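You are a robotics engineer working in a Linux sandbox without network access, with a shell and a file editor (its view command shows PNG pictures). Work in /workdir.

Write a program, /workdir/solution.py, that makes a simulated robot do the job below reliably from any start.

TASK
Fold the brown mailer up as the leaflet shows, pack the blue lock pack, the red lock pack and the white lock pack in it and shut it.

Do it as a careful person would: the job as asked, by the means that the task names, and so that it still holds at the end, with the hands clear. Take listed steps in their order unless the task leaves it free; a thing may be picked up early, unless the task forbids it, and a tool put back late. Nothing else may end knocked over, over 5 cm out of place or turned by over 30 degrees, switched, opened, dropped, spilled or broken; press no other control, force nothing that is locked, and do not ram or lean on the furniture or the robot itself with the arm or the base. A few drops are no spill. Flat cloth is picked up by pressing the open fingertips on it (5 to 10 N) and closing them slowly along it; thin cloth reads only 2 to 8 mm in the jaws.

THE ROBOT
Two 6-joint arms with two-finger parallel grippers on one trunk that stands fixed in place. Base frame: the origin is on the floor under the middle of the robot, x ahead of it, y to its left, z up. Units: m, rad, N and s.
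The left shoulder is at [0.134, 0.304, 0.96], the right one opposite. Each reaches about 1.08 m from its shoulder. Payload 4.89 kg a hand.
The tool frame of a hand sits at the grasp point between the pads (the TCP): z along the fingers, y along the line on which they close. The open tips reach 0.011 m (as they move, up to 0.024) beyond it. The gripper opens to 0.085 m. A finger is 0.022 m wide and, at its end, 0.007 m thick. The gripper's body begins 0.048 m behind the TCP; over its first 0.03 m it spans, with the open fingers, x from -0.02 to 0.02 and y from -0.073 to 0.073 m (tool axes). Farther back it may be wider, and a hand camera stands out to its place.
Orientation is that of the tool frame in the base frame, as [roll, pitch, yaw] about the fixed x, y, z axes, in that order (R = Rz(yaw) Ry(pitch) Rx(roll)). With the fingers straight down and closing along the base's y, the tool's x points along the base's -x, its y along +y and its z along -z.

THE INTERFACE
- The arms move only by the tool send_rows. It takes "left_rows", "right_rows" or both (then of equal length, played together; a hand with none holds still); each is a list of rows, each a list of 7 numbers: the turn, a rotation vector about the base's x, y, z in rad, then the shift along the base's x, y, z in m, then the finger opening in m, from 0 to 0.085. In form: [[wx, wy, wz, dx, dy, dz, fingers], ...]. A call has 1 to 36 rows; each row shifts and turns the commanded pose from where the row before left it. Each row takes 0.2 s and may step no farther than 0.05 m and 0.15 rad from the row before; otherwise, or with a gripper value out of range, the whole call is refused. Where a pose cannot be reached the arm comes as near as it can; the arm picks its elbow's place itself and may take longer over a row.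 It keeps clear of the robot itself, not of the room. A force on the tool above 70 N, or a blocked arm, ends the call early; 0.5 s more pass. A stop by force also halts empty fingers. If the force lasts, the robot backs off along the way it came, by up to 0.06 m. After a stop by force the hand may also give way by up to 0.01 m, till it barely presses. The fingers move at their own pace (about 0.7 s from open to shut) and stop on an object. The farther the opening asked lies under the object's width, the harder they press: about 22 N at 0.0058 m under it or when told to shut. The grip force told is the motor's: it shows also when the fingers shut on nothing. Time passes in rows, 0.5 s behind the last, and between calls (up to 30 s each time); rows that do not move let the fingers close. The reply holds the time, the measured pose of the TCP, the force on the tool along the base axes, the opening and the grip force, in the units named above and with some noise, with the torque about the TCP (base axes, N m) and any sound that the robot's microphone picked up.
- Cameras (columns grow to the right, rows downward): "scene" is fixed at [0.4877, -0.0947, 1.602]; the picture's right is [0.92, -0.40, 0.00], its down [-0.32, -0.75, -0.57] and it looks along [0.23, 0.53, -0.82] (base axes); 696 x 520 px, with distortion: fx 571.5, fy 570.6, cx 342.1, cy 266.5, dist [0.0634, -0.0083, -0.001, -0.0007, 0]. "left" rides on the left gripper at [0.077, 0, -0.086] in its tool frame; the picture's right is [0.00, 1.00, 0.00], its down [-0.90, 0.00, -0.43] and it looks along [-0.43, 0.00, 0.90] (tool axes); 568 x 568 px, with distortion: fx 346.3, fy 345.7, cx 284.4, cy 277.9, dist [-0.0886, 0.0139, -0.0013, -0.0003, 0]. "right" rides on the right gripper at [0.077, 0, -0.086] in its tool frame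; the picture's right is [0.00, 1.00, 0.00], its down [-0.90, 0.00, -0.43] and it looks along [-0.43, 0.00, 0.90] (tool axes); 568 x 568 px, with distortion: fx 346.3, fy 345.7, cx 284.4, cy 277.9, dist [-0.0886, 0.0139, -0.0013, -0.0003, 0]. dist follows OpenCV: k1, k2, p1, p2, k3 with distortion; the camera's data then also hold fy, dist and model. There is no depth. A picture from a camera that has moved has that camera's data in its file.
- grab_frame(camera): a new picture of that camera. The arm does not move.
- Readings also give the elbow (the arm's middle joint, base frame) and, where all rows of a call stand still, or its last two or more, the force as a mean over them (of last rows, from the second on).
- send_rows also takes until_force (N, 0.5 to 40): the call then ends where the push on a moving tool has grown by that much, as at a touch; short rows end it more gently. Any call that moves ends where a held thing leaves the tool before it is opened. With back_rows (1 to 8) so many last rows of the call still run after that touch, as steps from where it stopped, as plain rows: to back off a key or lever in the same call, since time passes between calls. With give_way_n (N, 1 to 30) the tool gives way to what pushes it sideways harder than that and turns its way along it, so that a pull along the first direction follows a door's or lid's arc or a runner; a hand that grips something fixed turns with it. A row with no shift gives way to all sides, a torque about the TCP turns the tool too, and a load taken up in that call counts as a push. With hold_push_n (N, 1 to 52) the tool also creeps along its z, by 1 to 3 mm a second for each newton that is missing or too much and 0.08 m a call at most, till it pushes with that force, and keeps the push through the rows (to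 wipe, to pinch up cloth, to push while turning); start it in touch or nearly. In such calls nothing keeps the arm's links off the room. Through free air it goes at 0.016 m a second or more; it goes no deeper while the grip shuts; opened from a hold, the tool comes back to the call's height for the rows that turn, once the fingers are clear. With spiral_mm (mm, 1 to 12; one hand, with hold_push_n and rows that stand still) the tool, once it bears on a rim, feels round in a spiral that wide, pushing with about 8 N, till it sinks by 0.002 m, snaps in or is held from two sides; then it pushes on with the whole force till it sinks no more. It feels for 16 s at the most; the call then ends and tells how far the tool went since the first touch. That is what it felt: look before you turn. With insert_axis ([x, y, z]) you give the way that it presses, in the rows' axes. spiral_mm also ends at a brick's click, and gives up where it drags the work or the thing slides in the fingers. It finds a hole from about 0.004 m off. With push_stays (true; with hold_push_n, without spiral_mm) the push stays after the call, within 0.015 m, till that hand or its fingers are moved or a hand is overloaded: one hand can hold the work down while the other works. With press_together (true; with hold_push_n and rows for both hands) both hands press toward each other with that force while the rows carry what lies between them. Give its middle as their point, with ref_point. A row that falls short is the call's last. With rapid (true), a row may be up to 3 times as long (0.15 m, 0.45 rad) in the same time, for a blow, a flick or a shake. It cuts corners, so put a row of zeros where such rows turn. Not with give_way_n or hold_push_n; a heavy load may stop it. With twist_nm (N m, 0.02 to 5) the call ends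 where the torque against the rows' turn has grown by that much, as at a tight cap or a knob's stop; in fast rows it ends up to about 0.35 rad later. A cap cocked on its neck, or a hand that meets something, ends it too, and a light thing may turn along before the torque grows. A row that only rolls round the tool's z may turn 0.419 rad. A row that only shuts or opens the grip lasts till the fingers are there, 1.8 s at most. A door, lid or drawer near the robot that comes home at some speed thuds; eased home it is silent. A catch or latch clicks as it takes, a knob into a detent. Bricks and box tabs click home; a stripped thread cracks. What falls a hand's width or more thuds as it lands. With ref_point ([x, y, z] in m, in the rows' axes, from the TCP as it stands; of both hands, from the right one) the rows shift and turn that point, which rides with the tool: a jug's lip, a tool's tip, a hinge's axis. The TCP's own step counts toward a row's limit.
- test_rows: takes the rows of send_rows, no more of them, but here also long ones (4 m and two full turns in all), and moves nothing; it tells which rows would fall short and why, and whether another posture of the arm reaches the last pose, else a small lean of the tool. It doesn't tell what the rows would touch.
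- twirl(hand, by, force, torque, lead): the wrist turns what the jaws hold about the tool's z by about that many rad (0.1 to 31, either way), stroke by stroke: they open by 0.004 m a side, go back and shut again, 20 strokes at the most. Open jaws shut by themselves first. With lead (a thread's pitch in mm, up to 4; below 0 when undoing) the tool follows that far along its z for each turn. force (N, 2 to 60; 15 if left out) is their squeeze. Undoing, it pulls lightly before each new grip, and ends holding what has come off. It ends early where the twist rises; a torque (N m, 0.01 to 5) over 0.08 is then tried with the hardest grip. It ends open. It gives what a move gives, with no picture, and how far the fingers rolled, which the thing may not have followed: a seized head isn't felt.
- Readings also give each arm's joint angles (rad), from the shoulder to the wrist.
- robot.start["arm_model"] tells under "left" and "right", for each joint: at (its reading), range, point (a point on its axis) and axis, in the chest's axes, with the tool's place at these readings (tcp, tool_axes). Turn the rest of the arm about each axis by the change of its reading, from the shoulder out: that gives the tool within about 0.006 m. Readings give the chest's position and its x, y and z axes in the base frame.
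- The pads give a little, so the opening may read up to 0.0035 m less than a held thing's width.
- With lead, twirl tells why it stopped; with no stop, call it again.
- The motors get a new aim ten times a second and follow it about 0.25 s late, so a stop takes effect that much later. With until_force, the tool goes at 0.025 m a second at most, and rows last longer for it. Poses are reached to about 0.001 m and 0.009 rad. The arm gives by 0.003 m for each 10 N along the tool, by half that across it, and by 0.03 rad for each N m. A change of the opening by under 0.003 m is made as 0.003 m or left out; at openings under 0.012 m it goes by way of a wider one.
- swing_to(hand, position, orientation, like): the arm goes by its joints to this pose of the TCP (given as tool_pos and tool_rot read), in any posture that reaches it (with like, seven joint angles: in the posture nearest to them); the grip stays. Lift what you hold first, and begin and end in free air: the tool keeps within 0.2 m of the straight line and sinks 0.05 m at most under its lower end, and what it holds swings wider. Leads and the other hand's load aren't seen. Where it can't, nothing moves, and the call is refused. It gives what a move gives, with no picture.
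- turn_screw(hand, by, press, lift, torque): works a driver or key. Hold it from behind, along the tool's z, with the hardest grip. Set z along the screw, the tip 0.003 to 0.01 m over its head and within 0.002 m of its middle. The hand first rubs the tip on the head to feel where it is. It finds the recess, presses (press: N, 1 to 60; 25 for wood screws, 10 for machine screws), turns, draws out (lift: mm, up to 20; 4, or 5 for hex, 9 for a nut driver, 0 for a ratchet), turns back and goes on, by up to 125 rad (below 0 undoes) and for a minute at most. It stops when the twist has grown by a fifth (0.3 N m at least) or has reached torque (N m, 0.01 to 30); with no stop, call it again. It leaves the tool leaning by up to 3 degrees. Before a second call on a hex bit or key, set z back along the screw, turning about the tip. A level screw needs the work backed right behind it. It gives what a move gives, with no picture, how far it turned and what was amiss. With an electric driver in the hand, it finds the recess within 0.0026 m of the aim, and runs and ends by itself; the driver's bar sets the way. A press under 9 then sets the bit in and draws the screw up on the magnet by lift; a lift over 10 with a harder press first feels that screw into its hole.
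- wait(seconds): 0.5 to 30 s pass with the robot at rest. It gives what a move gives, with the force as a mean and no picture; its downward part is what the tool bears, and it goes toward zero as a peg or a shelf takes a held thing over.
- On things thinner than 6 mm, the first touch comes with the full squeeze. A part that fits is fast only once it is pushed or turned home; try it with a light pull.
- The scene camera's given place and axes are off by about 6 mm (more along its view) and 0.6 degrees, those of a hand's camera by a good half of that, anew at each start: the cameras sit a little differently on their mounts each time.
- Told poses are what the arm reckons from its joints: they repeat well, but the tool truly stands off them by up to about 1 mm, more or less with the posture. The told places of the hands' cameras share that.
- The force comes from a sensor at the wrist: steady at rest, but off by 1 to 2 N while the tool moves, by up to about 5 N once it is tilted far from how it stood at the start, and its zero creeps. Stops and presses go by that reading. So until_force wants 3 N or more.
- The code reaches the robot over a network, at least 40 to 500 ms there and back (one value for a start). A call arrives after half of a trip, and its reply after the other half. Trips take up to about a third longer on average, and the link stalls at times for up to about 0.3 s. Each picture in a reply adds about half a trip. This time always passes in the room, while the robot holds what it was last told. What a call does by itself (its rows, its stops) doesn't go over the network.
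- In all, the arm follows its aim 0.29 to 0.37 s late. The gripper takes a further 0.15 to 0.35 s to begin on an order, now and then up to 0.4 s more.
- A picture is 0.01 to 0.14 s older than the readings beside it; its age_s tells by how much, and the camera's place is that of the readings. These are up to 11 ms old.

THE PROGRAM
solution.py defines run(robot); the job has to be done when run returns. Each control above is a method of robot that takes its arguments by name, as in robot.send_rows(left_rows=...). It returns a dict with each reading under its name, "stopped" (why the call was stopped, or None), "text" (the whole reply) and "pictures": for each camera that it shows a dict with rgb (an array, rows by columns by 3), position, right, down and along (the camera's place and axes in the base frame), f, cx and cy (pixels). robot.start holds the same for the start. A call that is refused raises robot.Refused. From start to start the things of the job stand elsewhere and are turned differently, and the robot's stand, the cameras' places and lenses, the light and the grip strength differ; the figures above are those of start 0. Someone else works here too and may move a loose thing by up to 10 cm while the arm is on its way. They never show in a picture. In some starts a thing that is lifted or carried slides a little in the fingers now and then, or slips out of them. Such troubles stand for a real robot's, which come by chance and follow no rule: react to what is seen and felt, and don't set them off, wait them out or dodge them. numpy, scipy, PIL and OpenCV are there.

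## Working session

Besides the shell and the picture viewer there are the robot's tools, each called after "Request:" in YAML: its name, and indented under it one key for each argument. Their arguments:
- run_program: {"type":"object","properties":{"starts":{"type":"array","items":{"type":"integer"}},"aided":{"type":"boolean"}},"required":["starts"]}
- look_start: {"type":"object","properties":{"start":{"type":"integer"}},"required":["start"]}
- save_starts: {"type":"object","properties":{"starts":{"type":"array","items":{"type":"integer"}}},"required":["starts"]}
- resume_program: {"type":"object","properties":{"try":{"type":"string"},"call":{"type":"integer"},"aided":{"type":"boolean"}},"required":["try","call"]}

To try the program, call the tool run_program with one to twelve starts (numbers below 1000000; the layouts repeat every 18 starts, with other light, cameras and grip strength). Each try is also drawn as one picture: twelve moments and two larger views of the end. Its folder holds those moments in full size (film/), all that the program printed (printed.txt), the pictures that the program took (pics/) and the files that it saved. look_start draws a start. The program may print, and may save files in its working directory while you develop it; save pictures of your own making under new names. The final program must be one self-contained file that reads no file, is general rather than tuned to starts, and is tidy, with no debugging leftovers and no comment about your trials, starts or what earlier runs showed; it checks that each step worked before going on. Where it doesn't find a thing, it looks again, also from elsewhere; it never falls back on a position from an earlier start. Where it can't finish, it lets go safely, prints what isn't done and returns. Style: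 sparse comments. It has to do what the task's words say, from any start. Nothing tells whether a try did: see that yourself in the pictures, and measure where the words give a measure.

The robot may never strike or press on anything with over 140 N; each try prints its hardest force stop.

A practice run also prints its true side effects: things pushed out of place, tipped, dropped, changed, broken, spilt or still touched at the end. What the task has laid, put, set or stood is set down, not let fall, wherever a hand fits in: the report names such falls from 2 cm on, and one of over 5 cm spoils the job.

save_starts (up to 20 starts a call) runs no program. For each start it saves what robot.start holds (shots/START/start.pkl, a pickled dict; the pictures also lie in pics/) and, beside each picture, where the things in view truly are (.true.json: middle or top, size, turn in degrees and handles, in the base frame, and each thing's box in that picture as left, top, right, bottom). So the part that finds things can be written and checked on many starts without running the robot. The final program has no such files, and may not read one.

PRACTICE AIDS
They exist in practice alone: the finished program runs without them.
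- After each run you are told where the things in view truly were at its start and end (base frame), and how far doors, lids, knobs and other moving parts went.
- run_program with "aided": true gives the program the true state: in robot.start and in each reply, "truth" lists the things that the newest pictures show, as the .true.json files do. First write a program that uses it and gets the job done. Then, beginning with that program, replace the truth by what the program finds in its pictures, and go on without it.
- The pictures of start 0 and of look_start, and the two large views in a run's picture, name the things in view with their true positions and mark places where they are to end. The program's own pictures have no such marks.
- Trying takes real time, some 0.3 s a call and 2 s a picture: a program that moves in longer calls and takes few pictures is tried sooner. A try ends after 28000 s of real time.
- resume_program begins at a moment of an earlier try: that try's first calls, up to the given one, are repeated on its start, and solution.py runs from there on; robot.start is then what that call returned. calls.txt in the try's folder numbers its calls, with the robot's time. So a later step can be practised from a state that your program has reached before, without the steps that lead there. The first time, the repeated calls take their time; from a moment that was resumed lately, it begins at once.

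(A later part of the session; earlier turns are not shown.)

```bash
cd /workdir/dev && wc -l core.py model.py see.py fit.py packs.py poses.py job.py main.py aid.py r_aided.py; cat mk.sh
```

```text
  313 core.py
   79 model.py
  138 see.py
  198 fit.py
   95 packs.py
  133 poses.py
  706 job.py
   11 main.py
  144 aid.py
    4 r_aided.py
 1821 total
#!/bin/bash
cd /workdir/dev; cat "$@" > /workdir/solution.py; python3 -m py_compile /workdir/solution.py
```

```bash
cd /workdir/dev && cat core.py model.py
```

```text
import itertools
import math
import re
from collections import Counter
from contextlib import suppress

import cv2
import numpy as np
from scipy.spatial.distance import cdist
from scipy.spatial.transform import Rotation

# Lengths are in mm and angles in degrees, except where the robot is spoken to.
HANDS = ('left', 'right')
CAMERAS = HANDS + ('scene',)
HAND = {-1: 'left', 1: 'right'}
SIDE = {'left': -1, 'right': 1}
OTHER = {'left': 'right', 'right': 'left'}
ALONG_X, UP = np.array([1.0, 0.0, 0.0]), np.array([0.0, 0.0, 1.0])
OPEN = 85.0


class Trouble(Exception):
    pass


def vec(*a):
    return np.array(a, float)


def norm(v):
    return float(np.linalg.norm(v))


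def dot(a, b):
    return np.einsum('...i,...i', a, b)


def unit(v):
    return v / np.maximum(np.linalg.norm(v, axis=-1, keepdims=True), 1e-9)


def sin(a):
    return math.sin(math.radians(a))


def cos(a):
    return math.cos(math.radians(a))


def heading(a):
    return vec(cos(a), sin(a), 0)


def bearing(v):
    return math.degrees(math.atan2(v[1], v[0]))


def wrap(a):
    return (a + 180) % 360 - 180


def arc(a, b, step=8):
    return np.linspace(a, b, max(1, math.ceil(abs(b - a) / step)) + 1)[1:]


def turn(axis, a):
    """The rotation about a unit axis."""
    x, y, z = axis
    K = np.array([[0, -z, y], [z, 0, -x], [-y, x, 0]], float)
    return np.eye(3) + sin(a) * K + (1 - cos(a)) * K @ K


def tool(camera, lean_to=0.0, lean=0.0):
    """Fingers down with the camera towards one bearing, then leant so that the wrist goes towards another."""
    return turn(heading(lean_to + 90), lean) @ np.column_stack([heading(camera), heading(camera - 90), -UP])


def tool_angles(R):
    lean, lean_to = math.degrees(math.acos(np.clip(-R[2, 2], -1, 1))), bearing(-R[:, 2])
    return bearing(turn(heading(lean_to + 90), -lean) @ R[:, 0]), lean_to, lean


def tip_length(gap):
    return float(np.interp(gap, [0, 20, 40, 60, 75, 85], [24, 24.3, 22.6, 19, 14.8, 11]))


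class Pose:
    """A hand's pose, given by the point midway between its fingertips."""

    def __init__(self, tip, R, gap):
        self.tip, self.R, self.gap = np.asarray(tip, float), R, float(gap)

    @property
    def tcp(self):
        return self.tip - self.R[:, 2] * tip_length(self.gap)

    def moved(self, d):
        return Pose(self.tip + d, self.R, self.gap)

    def back(self, d):
        return self.moved(-d * self.R[:, 2])

    def opened(self, gap):
        return Pose(self.tip, self.R, gap)

    def spheres(self):
        """Centres and radii of balls that stand for the hand; the last is its camera."""
        g = self.gap / 2
        finger = ((g + 4, -9, 12), (g + 5, -28, 13), (g + 16, -50, 19), (50, -80, 22))
        s = np.array([(0, k * y, z, r) for k in (-1, 1) for y, z, r in finger]
                     + [(0, 0, -90, 28), (0, 0, -145, 42), (0, 0, -195, 42), (0, 0, -255, 55), (-44, 0, -122, 25), (82, 0, -120, 27)])
        return self.tip + s[:, :3] @ self.R.T, s[:, 3]

    def room(self, points):
        centres, radii = self.spheres()
        return (cdist(centres, points) - radii[:, None]).min(initial=100)


class Frame:
    """A frame that lies on the bench top."""

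    def __init__(self, origin, yaw):
        self.o, self.yaw, self.R = np.asarray(origin, float), wrap(yaw), turn(UP, yaw)

    def at(self, *p):
        return self.o + np.asarray(p[0] if len(p) == 1 else (p + (0,))[:3], float) @ self.R.T

    def local(self, p):
        return (np.asarray(p, float) - self.o) @ self.R

    def pose(self, tip, R, gap):
        return Pose(self.at(tip), self.R @ R, gap)

    def sub(self, x, y, yaw=0.0):
        return Frame(self.at(x, y), self.yaw + yaw)

    def towards(self, goal, step=12.0, pivot=0.0):
        """Frames from this one to the goal, with the point at y = pivot going straight."""
        a, b, change = self.at(0, pivot), goal.at(0, pivot), wrap(goal.yaw - self.yaw)
        n = max(2, math.ceil(abs(change) / 4), math.ceil(norm(b - a) / step))
        return [Frame(a + (b - a) * t, self.yaw + change * t).sub(0, -pivot) for t in np.linspace(0, 1, n + 1)]


class Rig:
    """The two arms."""

    def __init__(self, robot):
        self.robot, self.last = robot, robot.start
        chest, axes = np.array(self.last['chest position']), np.array(self.last['chest axes'])
        self.base = {h: 1000 * (chest + np.array(self.last['arm_model'][h]['point'][0]) @ axes) for h in HANDS}
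        self.aim = {h: self.measured(h) for h in HANDS}
        self.bench, self.keep_off, self.carrying, self.clicks = 0.0, np.zeros((0, 3)), None, 0

    def gap(self, h):
        return 1000 * self.last[h + '_finger_gap']

    def force(self, h):
        return np.array(self.last.get(h + '_mean force', self.last[h + '_ft_force']))

    def measured(self, h, gap=None):
        R = Rotation.from_euler('xyz', self.last[h + '_tool_rot']).as_matrix()
        gap = min(OPEN, max(0.0, self.gap(h))) if gap is None else gap
        return Pose(1000 * np.array(self.last[h + '_tool_pos']) + R[:, 2] * tip_length(gap), R, gap)

    def home(self, h, point):
        return bearing(self.base[h] - point)

    def note(self, reply):
        self.last = reply
        self.clicks += len(re.findall(r'heard:[^\n]*click', reply['text']))

    def wait(self, seconds):
        self.note(self.robot.wait(seconds=seconds))

    def joints(self, h, pose):
        """Joint angles (rad) with the elbow up and the arm's corner points, or None out of reach."""
        s, z = SIDE[h], pose.R[:, 2]
        wrist = pose.tcp - 242 * z - self.base[h]
        far = math.hypot(wrist[0], wrist[1])
        if far < 170:
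            return None
        swing = math.atan2(wrist[1], wrist[0]) - s * math.asin(134 / far)
        out, across = vec(math.cos(swing), math.sin(swing), 0), s * vec(-math.sin(swing), math.cos(swing), 0)
        pitch = math.atan2(z @ out, -z[2])
        link = out * math.cos(pitch) + UP * math.sin(pitch)
        knee = wrist - 100 * link
        c = ((knee @ out) ** 2 + knee[2] ** 2 - 425 ** 2 - 392 ** 2) / (2 * 425 * 392)
        if abs(c) > 0.995:
            return None
        q3 = math.acos(c)
        q2 = math.atan2(knee @ out, knee[2]) - math.atan2(392 * math.sin(q3), 425 + 392 * c)
        q6 = s * math.atan2(link @ pose.R[:, 1], -link @ pose.R[:, 0])
        q = vec(s * swing, q2, q3, q2 + q3 + pitch, math.acos(np.clip(z @ across, -1, 1)), q6)
        elbow = 425 * (out * math.sin(q2) + UP * math.cos(q2))
        return q, self.base[h] + np.array([elbow, knee - 134 * across, knee, wrist])

    def ease(self, h, *poses):
        """How far (rad) the joints keep from their limits and from a stretched arm or wrist; negative out of reach."""
        worst, before = 1.0, None
        for pose in poses:
            found = self.joints(h, pose)
            if found is None:
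                return -1.0
            q = found[0]
            jump = before is not None and abs(q[5] - before) > math.pi
            worst, before = min(worst, q[2] - 0.2, 2.8 - q[2], q[3] + 1.05, 4.65 - q[3], q[4] - 0.1, 2.9 - q[4], 2.98 - abs(q[5]), 1 - 2 * jump), q[5]
        return worst

    def move(self, h, *poses, step=45.0, swing=8.0, rest=0, **options):
        """Goes through the poses in straight lines and tells why it was stopped, if it was."""
        rows, reached, a = [], [], self.aim[h]
        for b in poses:
            w = Rotation.from_matrix(b.R @ a.R.T).as_rotvec()
            n = max(1, math.ceil(max(norm(b.tip - a.tip), norm(b.tcp - a.tcp)) / step - 1e-6), math.ceil(math.degrees(norm(w)) / swing - 1e-6))
            before = a
            for i in range(1, n + 1):
                now = Pose(a.tip + (b.tip - a.tip) * i / n, Rotation.from_rotvec(w * i / n).as_matrix() @ a.R, b.gap)
                shift = (b.tcp - a.tcp) / n if a.gap != b.gap else now.tcp - before.tcp
                rows.append([float(x) for x in (*(w / n), *(shift / 1000), b.gap / 1000)])
                reached.append(now)
                before = now
            a = b
        moving = len(rows)
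        rows += [[0.0] * 6 + [a.gap / 1000]] * rest
        reached += [a] * rest
        for i in range(0, len(rows), 36):
            try:
                self.note(self.robot.send_rows(**{h + '_rows': rows[i:i + 36]}, **options))
            except self.robot.Refused as refusal:
                return f'refused: {refusal}'
            aim = self.aim[h] = reached[min(i + 36, len(rows)) - 1]
            stopped = self.last['stopped']
            if stopped:
                other = self.aim[OTHER[h]]
                self.aim = {k: self.measured(k, self.aim[k].gap) for k in HANDS}
                if 'left the tool' not in stopped or self.carrying:
                    return stopped
                # Fingers that only press on the card are sometimes taken for a grip.
                if norm(other.tip - self.aim[OTHER[h]].tip) > 2:
                    self.move(OTHER[h], other, step=5)
                row = re.search(r'row (\d+)', stopped)
                todo = reached[min(i + (int(row[1]) if row else 1), moving - 1):moving]
                return self.move(h, *todo, step=step, swing=swing, rest=rest, **options)
            there = self.measured(h, aim.gap)
            if norm(there.tcp - aim.tcp) > 5 + norm(self.force(h)):
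                self.aim[h] = there
                return 'out of reach'
        return None

    def go(self, h, *poses, **options):
        stopped = self.move(h, *poses, **options)
        if stopped:
            raise Trouble(f'the {h} hand was stopped: {stopped}')

    def route(self, h, a, b):
        """Poses from a to b that turn the camera the way round that the wrist allows."""
        ends = []
        for p in (a, b):
            camera, lean_to, lean = tool_angles(p.R)
            found, home = self.joints(h, p), self.home(h, p.tcp - 242 * p.R[:, 2])
            ends.append((camera, -SIDE[h] * math.degrees(found[0][5]) if found else wrap(camera - home), heading(lean_to) * lean, home))
        (c0, n0, l0, h0), (c1, n1, l1, h1) = ends
        change = n1 - n0 + wrap(h1 - h0)
        change += wrap(c1 - c0 - change)
        n = max(1, math.ceil((abs(change) + norm(l1 - l0)) / 10), math.ceil(max(abs(change), norm(l1 - l0)) / 8), math.ceil(norm(b.tip - a.tip) / 40))
        way = []
        for t in np.arange(1, n + 1) / n:
            lean = l0 + (l1 - l0) * t
            way.append(Pose(a.tip + (b.tip - a.tip) * t, tool(c0 + change * t, bearing(lean), norm(lean)), b.gap))
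        return way

    def body(self, h, pose):
        """Balls for the hand and its arm."""
        centres, radii = pose.spheres()
        found = self.joints(h, pose)
        if found is None:
            return centres, radii
        elbow, bend, knee, _ = found[1]
        arm = np.vstack([knee, np.linspace(bend, elbow, 6), np.linspace(elbow, self.base[h], 5)[1:-1]])
        return np.vstack([centres, arm]), np.concatenate([radii, [58] * len(arm)])

    def apart(self, h, pose):
        (centres, radii), (others, sizes) = self.body(h, pose), self.body(OTHER[h], self.aim[OTHER[h]])
        return (cdist(centres, others) - radii[:, None] - sizes).min()

    def clearance(self, h, pose):
        load = pose.tip + np.outer([-22, 22] * (self.carrying == h), pose.R[:, 0])
        return min(self.apart(h, pose), pose.room(self.keep_off), cdist(load, self.keep_off).min(initial=200) - 18)

    def travel(self, h, goal):
        """Goes through free air: straight if that is clear of the work and the other hand, else over or round."""
        a = self.aim[h]
        if norm(goal.tip - a.tip) < 3 and np.allclose(goal.R, a.R, atol=0.02) and goal.gap == a.gap:
            return
        ends, ways = [(p.tip, self.clearance(h, p) - 3) for p in (a, goal)], []

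        def spare(pose):
            return self.clearance(h, pose) - min(26, *(room + 0.2 * norm(pose.tip - end) for end, room in ends))

        for height, back in ((0, 0), (120, 0), (170, 0), (0, 120), (225, 0), (170, 120), (225, 120), (280, 60), (225, 220)):
            via = [p.moved(UP * max(0, self.bench + height - p.tip[2]) + heading(self.home(h, goal.tip)) * back) for p in (a, goal)]
            stops = [a] + (via if height or back else []) + [goal]
            way = [p for u, v in zip(stops, stops[1:]) for p in self.route(h, u, v)]
            ways.append((min(0, *map(spare, way)) + 300 * min(0, self.ease(h, *way) - min(0, self.ease(h, a), self.ease(h, goal))), way))
            if ways[-1][0] == 0:
                break
        way = max(ways, key=lambda w: w[0])[1]
        if min(self.clearance(h, p) for p in way) < min(0, *(room for _, room in ends)) - 2 or self.apart(h, goal) < -15:
            raise Trouble(f'the {h} hand has no free way')
        stopped = self.move(h, *way, swing=8.5, rest=2)
        if stopped and (stopped != 'out of reach' or norm(self.aim[h].tip - goal.tip) > 30):
            raise Trouble(f'the {h} hand was stopped on its way: {stopped}')
        self.aim[h] = self.measured(h, goal.gap)


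BOARD = 3.0
WALL_Y, SIDE_X, EAR_X, WING_X, LID_Y, TUCK_Y = 46.4, 88.3, 85.0, 77.0, 93.4, 182.9


def blank_panels():
    """The flat blank: for each panel its parent, a point of its crease, the way it leaves the crease, its outline."""
    def both_halves(half):
        return half + [(-x, y) for x, y in half[::-1]]

    corner = [(52.5 + 20 * cos(a), 203 + 20 * sin(a)) for a in (0, 30, 60, 90)]
    panels = {
        'base': (None, (0, 0), (0, 0), both_halves([(SIDE_X, -WALL_Y), (SIDE_X, WALL_Y)])),
        'front': ('base', (0, -WALL_Y), (0, -1), both_halves([(EAR_X, -WALL_Y), (EAR_X, -92.5), (10, -92.5), (7, -85.4), (1, -82.5)])),
        'back': ('base', (0, WALL_Y), (0, 1), both_halves([(EAR_X, WALL_Y), (EAR_X, LID_Y)])),
        'lid': ('back', (0, LID_Y), (0, 1), both_halves([(WING_X, LID_Y), (WING_X, TUCK_Y)])),
        'tuck': ('lid', (0, TUCK_Y), (0, 1), both_halves([(72.5, TUCK_Y)] + corner)),
    }
    ear = [(EAR_X, 48.5), (123.5, 48.5), (126.5, 51.5), (126.5, 76), (103, 91), (EAR_X, 91)]
    for s in (-1, 1):
        for name, parent, x, outline in (
                ('front ear', 'front', EAR_X, [(a, -b) for a, b in ear]),
                ('back ear', 'back', EAR_X, ear),
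                ('wing', 'lid', WING_X, [(WING_X, 96), (89, 100), (100, 110), (108, 122), (114.5, 136), (114.5, 163), (WING_X, 176)]),
                ('outer', 'base', SIDE_X, [(SIDE_X, -48), (135.4, -48), (135.4, 48), (SIDE_X, 48)]),
                ('top', ('outer', s), 135.4, [(135.4, -44), (142, -44), (142, 44), (135.4, 44)]),
                ('inner', ('top', s), 142, [(142, -44), (186, -41), (186, 41), (142, 44)])):
            panels[name, s] = (parent, (s * x, 0), (s, 0), [(s * a, b) for a, b in outline])
    return panels


PANELS = blank_panels()


def folded(angles):
    """For each panel the turn and shift that take it from the flat blank to where these crease angles put it."""
    placed = {}
    for name, (parent, crease, out, _) in PANELS.items():
        if parent is None:
            placed[name] = np.eye(3), np.zeros(3)
            continue
        R, t = placed[parent]
        S, c = turn((out[1], -out[0], 0), angles.get(name, 0.0)), vec(*crease, 0.9)
        placed[name] = R @ S, t + R @ (c - S @ c)
    return placed


def panel_points(outline, spacing=12):
    poly = np.array(outline, np.float32)
    xs, ys = (np.linspace(a, b, 2 + int((b - a) / spacing)) for a, b in zip(poly.min(0), poly.max(0)))
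    inside = [(x, y) for x in xs for y in ys if cv2.pointPolygonTest(poly, (float(x), float(y)), True) > -0.5]
    return np.array([(x, y, BOARD / 2) for x, y in inside + outline])


SURFACE = {name: panel_points(panel[3]) for name, panel in PANELS.items()}


def surface(M, angles):
    return M.at(np.vstack([SURFACE[name] @ R.T + t for name, (R, t) in folded(angles).items()]))


OPEN_TRAY = {**dict.fromkeys(PANELS, 90.0), 'lid': -24.0, 'tuck': 55.0}
PACK_LENGTH, PACK_WIDTH, PACK_HEIGHT = 66.0, 34.0, 22.0


class Pack(Frame):
    """A pack that lies along y, flat or on its side."""

    def __init__(self, origin, yaw, width=PACK_WIDTH):
        super().__init__(origin, yaw)
        self.width, self.height = width, PACK_WIDTH + PACK_HEIGHT - width

    def top(self, inset=0.0):
        return self.at([(x, y, self.height - 1) for x in np.linspace(-1, 1, 4) * (self.width / 2 - inset)
                        for y in np.linspace(-1, 1, 13) * (PACK_LENGTH / 2 - inset)])

    def shifted(self, x, y, yaw):
        return Pack(self.at(x, y), self.yaw + yaw, self.width)
```

```bash
cd /workdir/dev && cat see.py fit.py
```

```text
class View:
    """One picture with its camera."""

    def __init__(self, picture, camera, mount, screens):
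        self.picture, self.camera, self.mount, self.tinted = picture, camera, mount, None
        self.told = np.array([picture[k] for k in ('right', 'down', 'along')], float)
        self.eye = 1000 * np.array(picture['position'])
        centres, radii = screens
        apart = np.linalg.norm(centres - self.eye, axis=1) > radii + 5
        self.screens = centres[apart] - self.eye, radii[apart]
        self.rgb = np.asarray(picture['rgb'], np.float32)
        self.logs = np.log(cv2.GaussianBlur(self.rgb, (0, 0), 0.8) + 8)
        red, yellow = self.logs[..., 0] - self.logs[..., 1], self.logs[..., 1] - self.logs[..., 2]
        bare = (yellow > 0.52) & (yellow - 1.5 * red > 0.28) & (self.logs[..., 1] > 3.8)
        card = (yellow > 0.12) & (np.abs(red - 0.18) < 0.23) & (self.logs[..., 1] > 3.6) & ~bare
        self.bare, self.card = np.float32(bare), np.float32(card)
        channels = np.dstack([self.logs.mean(2), 3 * yellow, 3 * red])
        channels[..., 1:] = cv2.GaussianBlur(channels[..., 1:], (0, 0), 0.8)
        dx, dy = (cv2.Sobel(channels, -1, *order, scale=1 / 8) for order in ((1, 0), (0, 1)))
        self.tensor = cv2.GaussianBlur(np.dstack([dot(dx, dx), dot(dx, dy), dot(dy, dy)]), (0, 0), 0.8)
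        self.busy = 0.02 + 0.6 * cv2.GaussianBlur(np.sqrt(self.tensor[..., 0] + self.tensor[..., 2]), (0, 0), 7)
        self.free = np.zeros(bare.shape, np.uint8)
        self.free[4:-4, 4:-4] = 1
        for centre, radius in zip(*self.screens):
            ring = unit(np.cross(centre, [self.told[0] * cos(a) + self.told[1] * sin(a) for a in range(0, 360, 30)]))
            if centre @ self.told[2] > 10:
                cv2.fillConvexPoly(self.free, cv2.convexHull(self.project(self.eye + centre + 1.05 * radius * ring).astype(np.int32)), 0)

    def project(self, points, mount=None):
        mount = self.mount if mount is None else mount
        p = (points - self.eye) @ self.told.T
        p = p + np.cross(np.radians(mount[3:]), p) + mount[:3]
        z = np.maximum(p[..., 2], 1.0)
        x, y = np.clip(p[..., 0] / z, -1.3, 1.3), np.clip(p[..., 1] / z, -1.3, 1.3)
        k1, k2, p1, p2, k3 = self.picture['dist']
        r2 = x * x + y * y
        k = 1 + r2 * (k1 + r2 * (k2 + r2 * k3))
        return np.stack([self.picture['f'] * (x * k + 2 * p1 * x * y + p2 * (r2 + 2 * x * x)) + self.picture['cx'],
                         self.picture['fy'] * (y * k + p1 * (r2 + 2 * y * y) + 2 * p2 * x * y) + self.picture['cy']], -1)

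    def clear(self, uv):
        """Which pixels lie in the picture and show no part of the robot."""
        at = np.clip(uv, 0, np.array(self.free.shape[::-1]) - 1).astype(int)
        return self.free[at[..., 1], at[..., 0]] > 0

    def contrast(self, uv, way, steps, raw=False):
        """How strongly the picture changes along a way, at steps from each pixel; unless raw, against the clutter around it."""
        xx, xy, yy = np.moveaxis(self.sample(self.tensor, uv[:, None] + steps[:, None] * way[:, None]), -1, 0)
        x, y = way[:, :1], way[:, 1:]
        return np.sqrt(np.maximum(xx * x * x + 2 * xy * x * y + yy * y * y, 1e-6)) / (1 if raw else self.sample(self.busy, uv[:, None]))

    def bare_at(self, points, margin=0):
        """For each of the points that are in sight, whether bare bench shows there and for so many pixels round it."""
        uv = self.project(points)
        bare = cv2.erode(self.bare, np.ones((2 * margin + 1,) * 2)) if margin else self.bare
        return (self.sample(bare, uv[None])[0] > 0.9)[self.clear(uv)]

    def tints(self):
        self.tinted = self.tinted or pack_tints(self)
        return self.tinted

    def sample(self, image, uv):
        uv = uv.astype(np.float32)
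        return cv2.remap(image, uv[..., 0], uv[..., 1], cv2.INTER_LINEAR, borderMode=cv2.BORDER_REPLICATE)


class Chart:
    """A square of the bench plane seen from above: where it is bare bench and where card."""

    def __init__(self, views, frame, half, cell):
        self.frame, self.cell = frame, cell
        self.n = int(half / cell)
        x, y = np.meshgrid(*[cell * np.arange(-self.n, self.n + 1.0)] * 2)
        self.points = frame.at(np.stack([x, y, 0 * x], -1))
        self.layers = []
        for view in views:
            uv = view.project(self.points)
            seen = view.clear(uv)
            self.layers.append((view, seen, *(seen & (view.sample(kind, uv) > 0.5) for kind in (view.bare, view.card))))

    def bare(self):
        """Cells that most of the views over them show as bare bench."""
        return 2 * sum(layer[2].astype(int) for layer in self.layers) > sum(layer[1].astype(int) for layer in self.layers)

    def seen(self):
        return np.any([layer[1] for layer in self.layers], 0)


def spot_mailer(views, middle, half, angles, yaws):
    """The pose near the middle at which the mailer's outline best parts card from bare bench, and how well."""
    cell, n = 4.0, 75
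    chart, best = Chart(views, Frame(middle, 0), half + n * cell, cell), (-1.0, None)
    shapes = [np.array([(x, y, BOARD) for x, y in PANELS[name][3]]) @ R.T + t for name, (R, t) in folded(angles).items()]
    for yaw in yaws:
        total = 0
        for view, _, bare, card in chart.layers:
            shadow = np.zeros((2 * n + 1, 2 * n + 1), np.uint8)
            for shape in shapes:
                p = Frame(middle, yaw).at(shape)
                p = view.eye + (p - view.eye) * ((view.eye[2] - middle[2]) / np.maximum(view.eye[2] - p[:, 2:], 50))
                cv2.fillPoly(shadow, [np.round((p - middle)[:, :2] / cell + n).astype(np.int32)], 1)
            ring = cv2.dilate(shadow, np.ones((9, 9))) - shadow
            rim = shadow - cv2.erode(shadow, np.ones((9, 9)))
            inside = (shadow / shadow.sum() + rim / rim.sum()).astype(np.float32) / 2
            total = total + cv2.matchTemplate(bare.astype(np.float32), (ring / ring.sum() - 1.5 * inside).astype(np.float32), cv2.TM_CCORR) \
                + cv2.matchTemplate(card.astype(np.float32), inside, cv2.TM_CCORR) * 0.6
        _, score, _, at = cv2.minMaxLoc(total / (1.6 * len(views)))
        if score > best[0]:
            best = score, Frame(middle + cell * vec(at[0] + n - chart.n, at[1] + n - chart.n, 0), yaw)
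    return best


def bench_edge(views, near, robot):
    """The frame on the bench's front edge, abreast of a point, with y into the bench."""
    chart = Chart(views, Frame(near, 0), 480, 2.0)
    bare = cv2.morphologyEx(chart.bare().astype(np.uint8), cv2.MORPH_OPEN, np.ones((3, 3)))
    inner = cv2.erode(chart.seen().astype(np.uint8), np.ones((7, 7))) > 0
    border = chart.points[(bare > cv2.erode(bare, np.ones((3, 3)))) & inner] - near
    solid = chart.points[cv2.erode(bare, np.ones((5, 5))) > 0][::20] - near
    if len(border) < 100 or len(solid) < 50:
        return None
    best = 0, 0.0, 0.0
    for a in bearing(near - robot) + np.arange(-88, 88, 0.5):
        depth, front = border @ heading(a), np.percentile(solid @ heading(a), 0.5)
        for offset in front - np.arange(0, 16, 2):
            best = max(best, (np.count_nonzero(np.abs(depth - offset) < 2.5), a, offset))
    count, a, offset = best
    if count < 70:
        return None
    edge = Frame(near + offset * heading(a), a - 90)
    for width in (4, 2.5, 2.5):
        p = edge.local(border + near)
        p = p[np.abs(p[:, 1]) < width]
        slope, shift = np.polyfit(p[:, 0], p[:, 1], 1)
        edge = edge.sub(0, shift, math.degrees(slope))
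    return edge.sub(0, -1)


NAMES_OF = list(PANELS)
CREASES = NAMES_OF[1:]


def blank_map():
    """The flat blank on a grid of half millimetres: the number of the panel there, else -1."""
    grid = np.full((960, 960), -1, np.int16)
    for i, (_, _, _, outline) in enumerate(PANELS.values()):
        cv2.fillPoly(grid, [np.round(2 * np.array(outline) + 480).astype(np.int32)], i)
    return grid


BLANK = blank_map()


def panel_at(p):
    cell = np.clip(2 * p[..., :2] + 480.5, 0, 959).astype(int)
    return BLANK[cell[..., 1], cell[..., 0]]


def lineage(name):
    return [] if name is None else [name] + lineage(PANELS[name][0])


def blank_edges(spacing=5):
    """Points on the cuts and creases of the flat blank: place, outward way, panel and, at a crease, the panel beyond it."""
    rows = []
    for i, (name, (parent, _, _, outline)) in enumerate(PANELS.items()):
        corners = np.array([(x, y, BOARD / 2) for x, y in outline])
        for a, b in zip(corners, np.roll(corners, -1, 0)):
            out = np.cross(b - a, UP) / norm(b - a)
            out *= np.sign(out @ (a - corners.mean(0))) if name != 'front' else np.sign(cv2.contourArea(np.float32(outline), True))
            n = round(norm(b - a) / spacing)
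            for p in a + np.outer((np.arange(n) + 0.5) / max(n, 1), b - a):
                j = panel_at(p + 1.2 * out)
                if j < 0 or NAMES_OF[j] != parent:
                    rows.append((p, out, i, j if j >= 0 and PANELS[NAMES_OF[j]][0] == name else -1))
    return [np.array(column) for column in zip(*rows)]


EDGE, EDGE_OUT, EDGE_PANEL, EDGE_CHILD = blank_edges()
FACES = [p[np.all([panel_at(p + 4 * heading(a)) == i for a in (0, 90, 180, 270)], 0)] for i, p in enumerate(SURFACE.values())]
FACE, FACE_PANEL = np.vstack(FACES), np.repeat(np.arange(len(FACES)), [len(p) for p in FACES])
MOVED_BY = {crease: np.array([crease in lineage(name) for name in PANELS]) for crease in CREASES}


class Shape:
    """The mailer in one pose with its creases at given angles."""

    def __init__(self, M, angles):
        self.M, self.angles = M, angles
        R, t = map(np.array, zip(*folded(angles).values()))
        self.R, self.t = M.R @ R, M.at(t)

    def place(self, points, panels):
        return dot(self.R[panels], points[:, None]) + self.t[panels]

    def hidden(self, eye, points, *own):
        """Which points lie behind a panel other than their own."""
        start = dot(self.R.transpose(0, 2, 1), (eye - self.t)[:, None])[:, None]
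        way = (points - eye) @ self.R
        share = (BOARD / 2 - start[..., 2]) / np.where(np.abs(way[..., 2]) < 1e-6, 1e-6, way[..., 2])
        number = np.arange(len(self.R))[:, None]
        hit = (share > 0) & (share < 0.993) & (panel_at(start + share[..., None] * way) == number)
        return np.all([hit] + [number != panels for panels in own], 0).any(0)

    def outline(self, view):
        """The edges that a view should show: their places, their pixels and the way across them, their panels, and which are cuts."""
        points, R, child = self.place(EDGE, EDGE_PANEL), self.R[EDGE_PANEL], self.R[EDGE_CHILD]
        out, onward, normal = dot(R, EDGE_OUT[:, None]), dot(child, EDGE_OUT[:, None]), R[..., 2]
        ray, along, cut = unit(points - view.eye), np.cross(normal, out), EDGE_CHILD < 0
        across = unit(np.cross(along, ray))
        across *= np.where(dot(across, out) < 0, -1, 1)[:, None]
        corner = unit(normal + child[..., 2])
        crease = np.where(dot(across, onward)[:, None] < 0, across, -1.2 * corner * np.sign(dot(corner, ray))[:, None])
        shown = (cut | (dot(out, onward) < 0.8)) & (np.abs(dot(along, ray)) < 0.95) & ~self.hidden(view.eye, points, EDGE_PANEL, EDGE_CHILD)
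        points = points + 1.2 * np.where(cut[:, None], normal * np.sign(dot(across, normal))[:, None], crease)
        uv, ahead, beside = view.project(np.stack([points, points + along, points + across]))
        way = unit((ahead - uv) @ np.array([[0, 1], [-1, 0]]))
        way *= np.sign(dot(way, beside - uv))[:, None]
        shown &= view.clear(uv)
        return points[shown], uv[shown], way[shown], EDGE_PANEL[shown], cut[shown]

    def score(self, views):
        """Evidence for this shape: edges where it has them, and no bare bench where it has card."""
        total = 0.0
        for view in views:
            _, uv, way, _, cut = self.outline(view)
            if len(uv):
                total += np.clip(np.log(view.contrast(uv, way, vec(-1.5, 0, 1.5)).max(1)), -0.7, 1.0) @ np.where(cut, 1.0, 0.4)
            total -= 2.5 * view.bare_at(self.place(FACE, FACE_PANEL)).sum()
        return total

    def swing(self, crease, points, panels):
        """How the points move for each degree of a crease."""
        i, (_, hinge, out, _) = NAMES_OF.index(crease), PANELS[crease]
        axis, pivot = self.R[i] @ vec(out[1], -out[0], 0), self.R[i] @ vec(*hinge, BOARD / 2) + self.t[i]
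        return np.radians(np.cross(axis, points - pivot)) * MOVED_BY[crease][panels, None]


def settle(shape, views, free, radii, calibrate=False):
    """Draws the shape's outline on to the nearest edges in the views; in calibrating, also the bench height and the mounts."""
    first, cameras = shape, sorted({view.camera for view in views}) if calibrate else []
    mounts = [next(view.mount for view in views if view.camera == camera) for camera in cameras]
    stiff = np.concatenate([[1e-3, 1e-3, 1e-3, 1e-3 if calibrate else 1e6], [0.01] * len(free)] + [[1, 1, 1, 80, 80, 80]] * len(cameras))
    for radius in radii:
        rows, misses, weights = [], [], []
        for view in views:
            points, uv, way, panels, cut = shape.outline(view)
            if not len(uv):
                continue
            steps = np.linspace(-radius, radius, 2 * min(radius, 8) + 5 + 2 * max(0, radius - 8) // 2)
            profile = np.log(view.contrast(uv, way, steps, raw=True))
            peak = (profile[:, 1:-1] >= profile[:, :-2]) & (profile[:, 1:-1] > profile[:, 2:])
            best = np.argmax(profile[:, 1:-1] - 1.2 * (steps[1:-1] / radius) ** 2 - 9 * ~peak, 1)
            a, b, c = (profile[np.arange(len(uv)), best + k] for k in (0, 1, 2))
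            misses.append(steps[best + 1] + np.clip((c - a) / np.maximum(4 * b - 2 * a - 2 * c, 1e-6), -0.5, 0.5) * (steps[1] - steps[0]))
            weights.append(np.clip(np.exp(b) / 0.25, 0, 1) * peak.any(1) * (b > np.log(0.04)) * np.where(cut, 1.0, 0.4))
            moves = [ALONG_X, heading(90), np.radians(np.cross(UP, points - shape.M.o)), UP] + [shape.swing(crease, points, panels) for crease in free]
            shifted = [view.project(points + move) for move in moves]
            shifted += [view.project(points, view.mount + step) if camera == view.camera else uv for camera in cameras for step in np.eye(6)]
            rows.append(dot(np.array(shifted) - uv, way).T)
        if not rows:
            return shape, 0.0
        J, miss, weight = np.vstack(rows), np.concatenate(misses), np.concatenate(weights)
        drift = np.concatenate([np.zeros(4), [shape.angles.get(c, 0) - first.angles.get(c, 0) for c in free]] + mounts)
        change = np.zeros(J.shape[1])
        for scale in (radius / 2, radius / 3, radius / 4, radius / 4):
            w = weight / (1 + ((miss - J @ change) / max(scale, 0.7)) ** 2)
            change = np.linalg.solve(J.T * w @ J + np.diag(stiff), J.T * w @ miss - stiff * drift)
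        for i, mount in enumerate(mounts):
            mount += change[4 + len(free) + 6 * i:][:6]
        angles = {**shape.angles, **{crease: float(shape.angles.get(crease, 0) + d) for crease, d in zip(free, change[4:])}}
        shape = Shape(Frame(shape.M.o + change[[0, 1, 3]], shape.M.yaw + change[2]), angles)
    return shape, float(np.mean((np.abs(miss - J @ change) < 1.5) & (weight > 0)))


SIDE_FORMS = [(a, 0, 0) for a in range(-10, 101, 10)] + [(90, 85, 93)] \
    + [(a, b, c) for a in range(30, 91, 10) for b, c in ((20, 20), (35, 40), (48, 62), (62, 85))]


def crease_trials(angles):
    """Sets of other angles to try, from the base outwards; ears under a rolled side and flaps under the lid are left alone."""
    def each(crease, low, high):
        return [{crease: a} for a in range(low, high, 4)]

    tuck = angles.get('tuck', 0)
    yield [{'back': a, 'lid': b} for a in range(0, 105, 4) for b in {angles.get('lid', 0), -20 * a / 90}]
    yield each('front', 0, 112)
    yield [{'lid': a, 'tuck': b} for a in range(-60, 96, 3) for b in ({tuck, 50, 90} if tuck > 20 else {tuck})]
    for s in (-1, 1) * (angles.get('lid', 0) < 60):
        yield [dict(zip((('outer', s), ('top', s), ('inner', s)), form)) for form in SIDE_FORMS]
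    for crease in in_sight(angles):
        if crease == 'tuck' or crease[0] in ('wing', 'front ear', 'back ear'):
            yield each(crease, -44, 124)


def in_sight(angles):
    """The creases whose angle the pictures can tell. The top of a side is too narrow for that."""
    creases = ['front', 'back', 'lid'] + ['tuck'] * (angles.get('lid', 0) < 75)
    for s in (-1, 1):
        creases += [('outer', s)] + [('inner', s), ('wing', s)] * (angles.get('lid', 0) < 60)
        creases += [('front ear', s), ('back ear', s)] * (angles.get(('inner', s), 0) < 75)
    return creases


def refold(shape, views):
    """Changes each crease where the views clearly speak for it."""
    score = shape.score(views)
    for trials in crease_trials(shape.angles):
        shapes = [Shape(shape.M, {**shape.angles, **trial}) for trial in trials]
        scores = [other.score(views) for other in shapes]
        if max(scores) > score + 6:
            shape, score = shapes[np.argmax(scores)], max(scores)
    return shape


def track(views, guesses):
    """The shape near one of the guesses that fits the views best, and the share of its outline that they bear out."""
    starts, best = list(guesses), (None, 0.0)
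    for guess in guesses:
        spotted = spot_mailer(views, guess.M.o, 48, guess.angles, guess.M.yaw + np.arange(-16, 17, 4))[1]
        starts += [settle(Shape(M, guess.angles), views, [], (14, 8, 5, 3))[0] for M in (guess.M, spotted)]
    starts.sort(key=lambda start: -start.score(views))
    for shape in starts[:1] + list(guesses) + starts[1:3]:
        for radii in ((10, 6, 4, 3), (5, 3, 2, 2)):
            shape = refold(shape, views)
            shape, quality = settle(shape, views, in_sight(shape.angles), radii)
        if quality >= best[1]:
            best = shape, quality
        if quality > GOOD_FIT + 0.08:
            break
    return best


GOOD_FIT = 0.6
```

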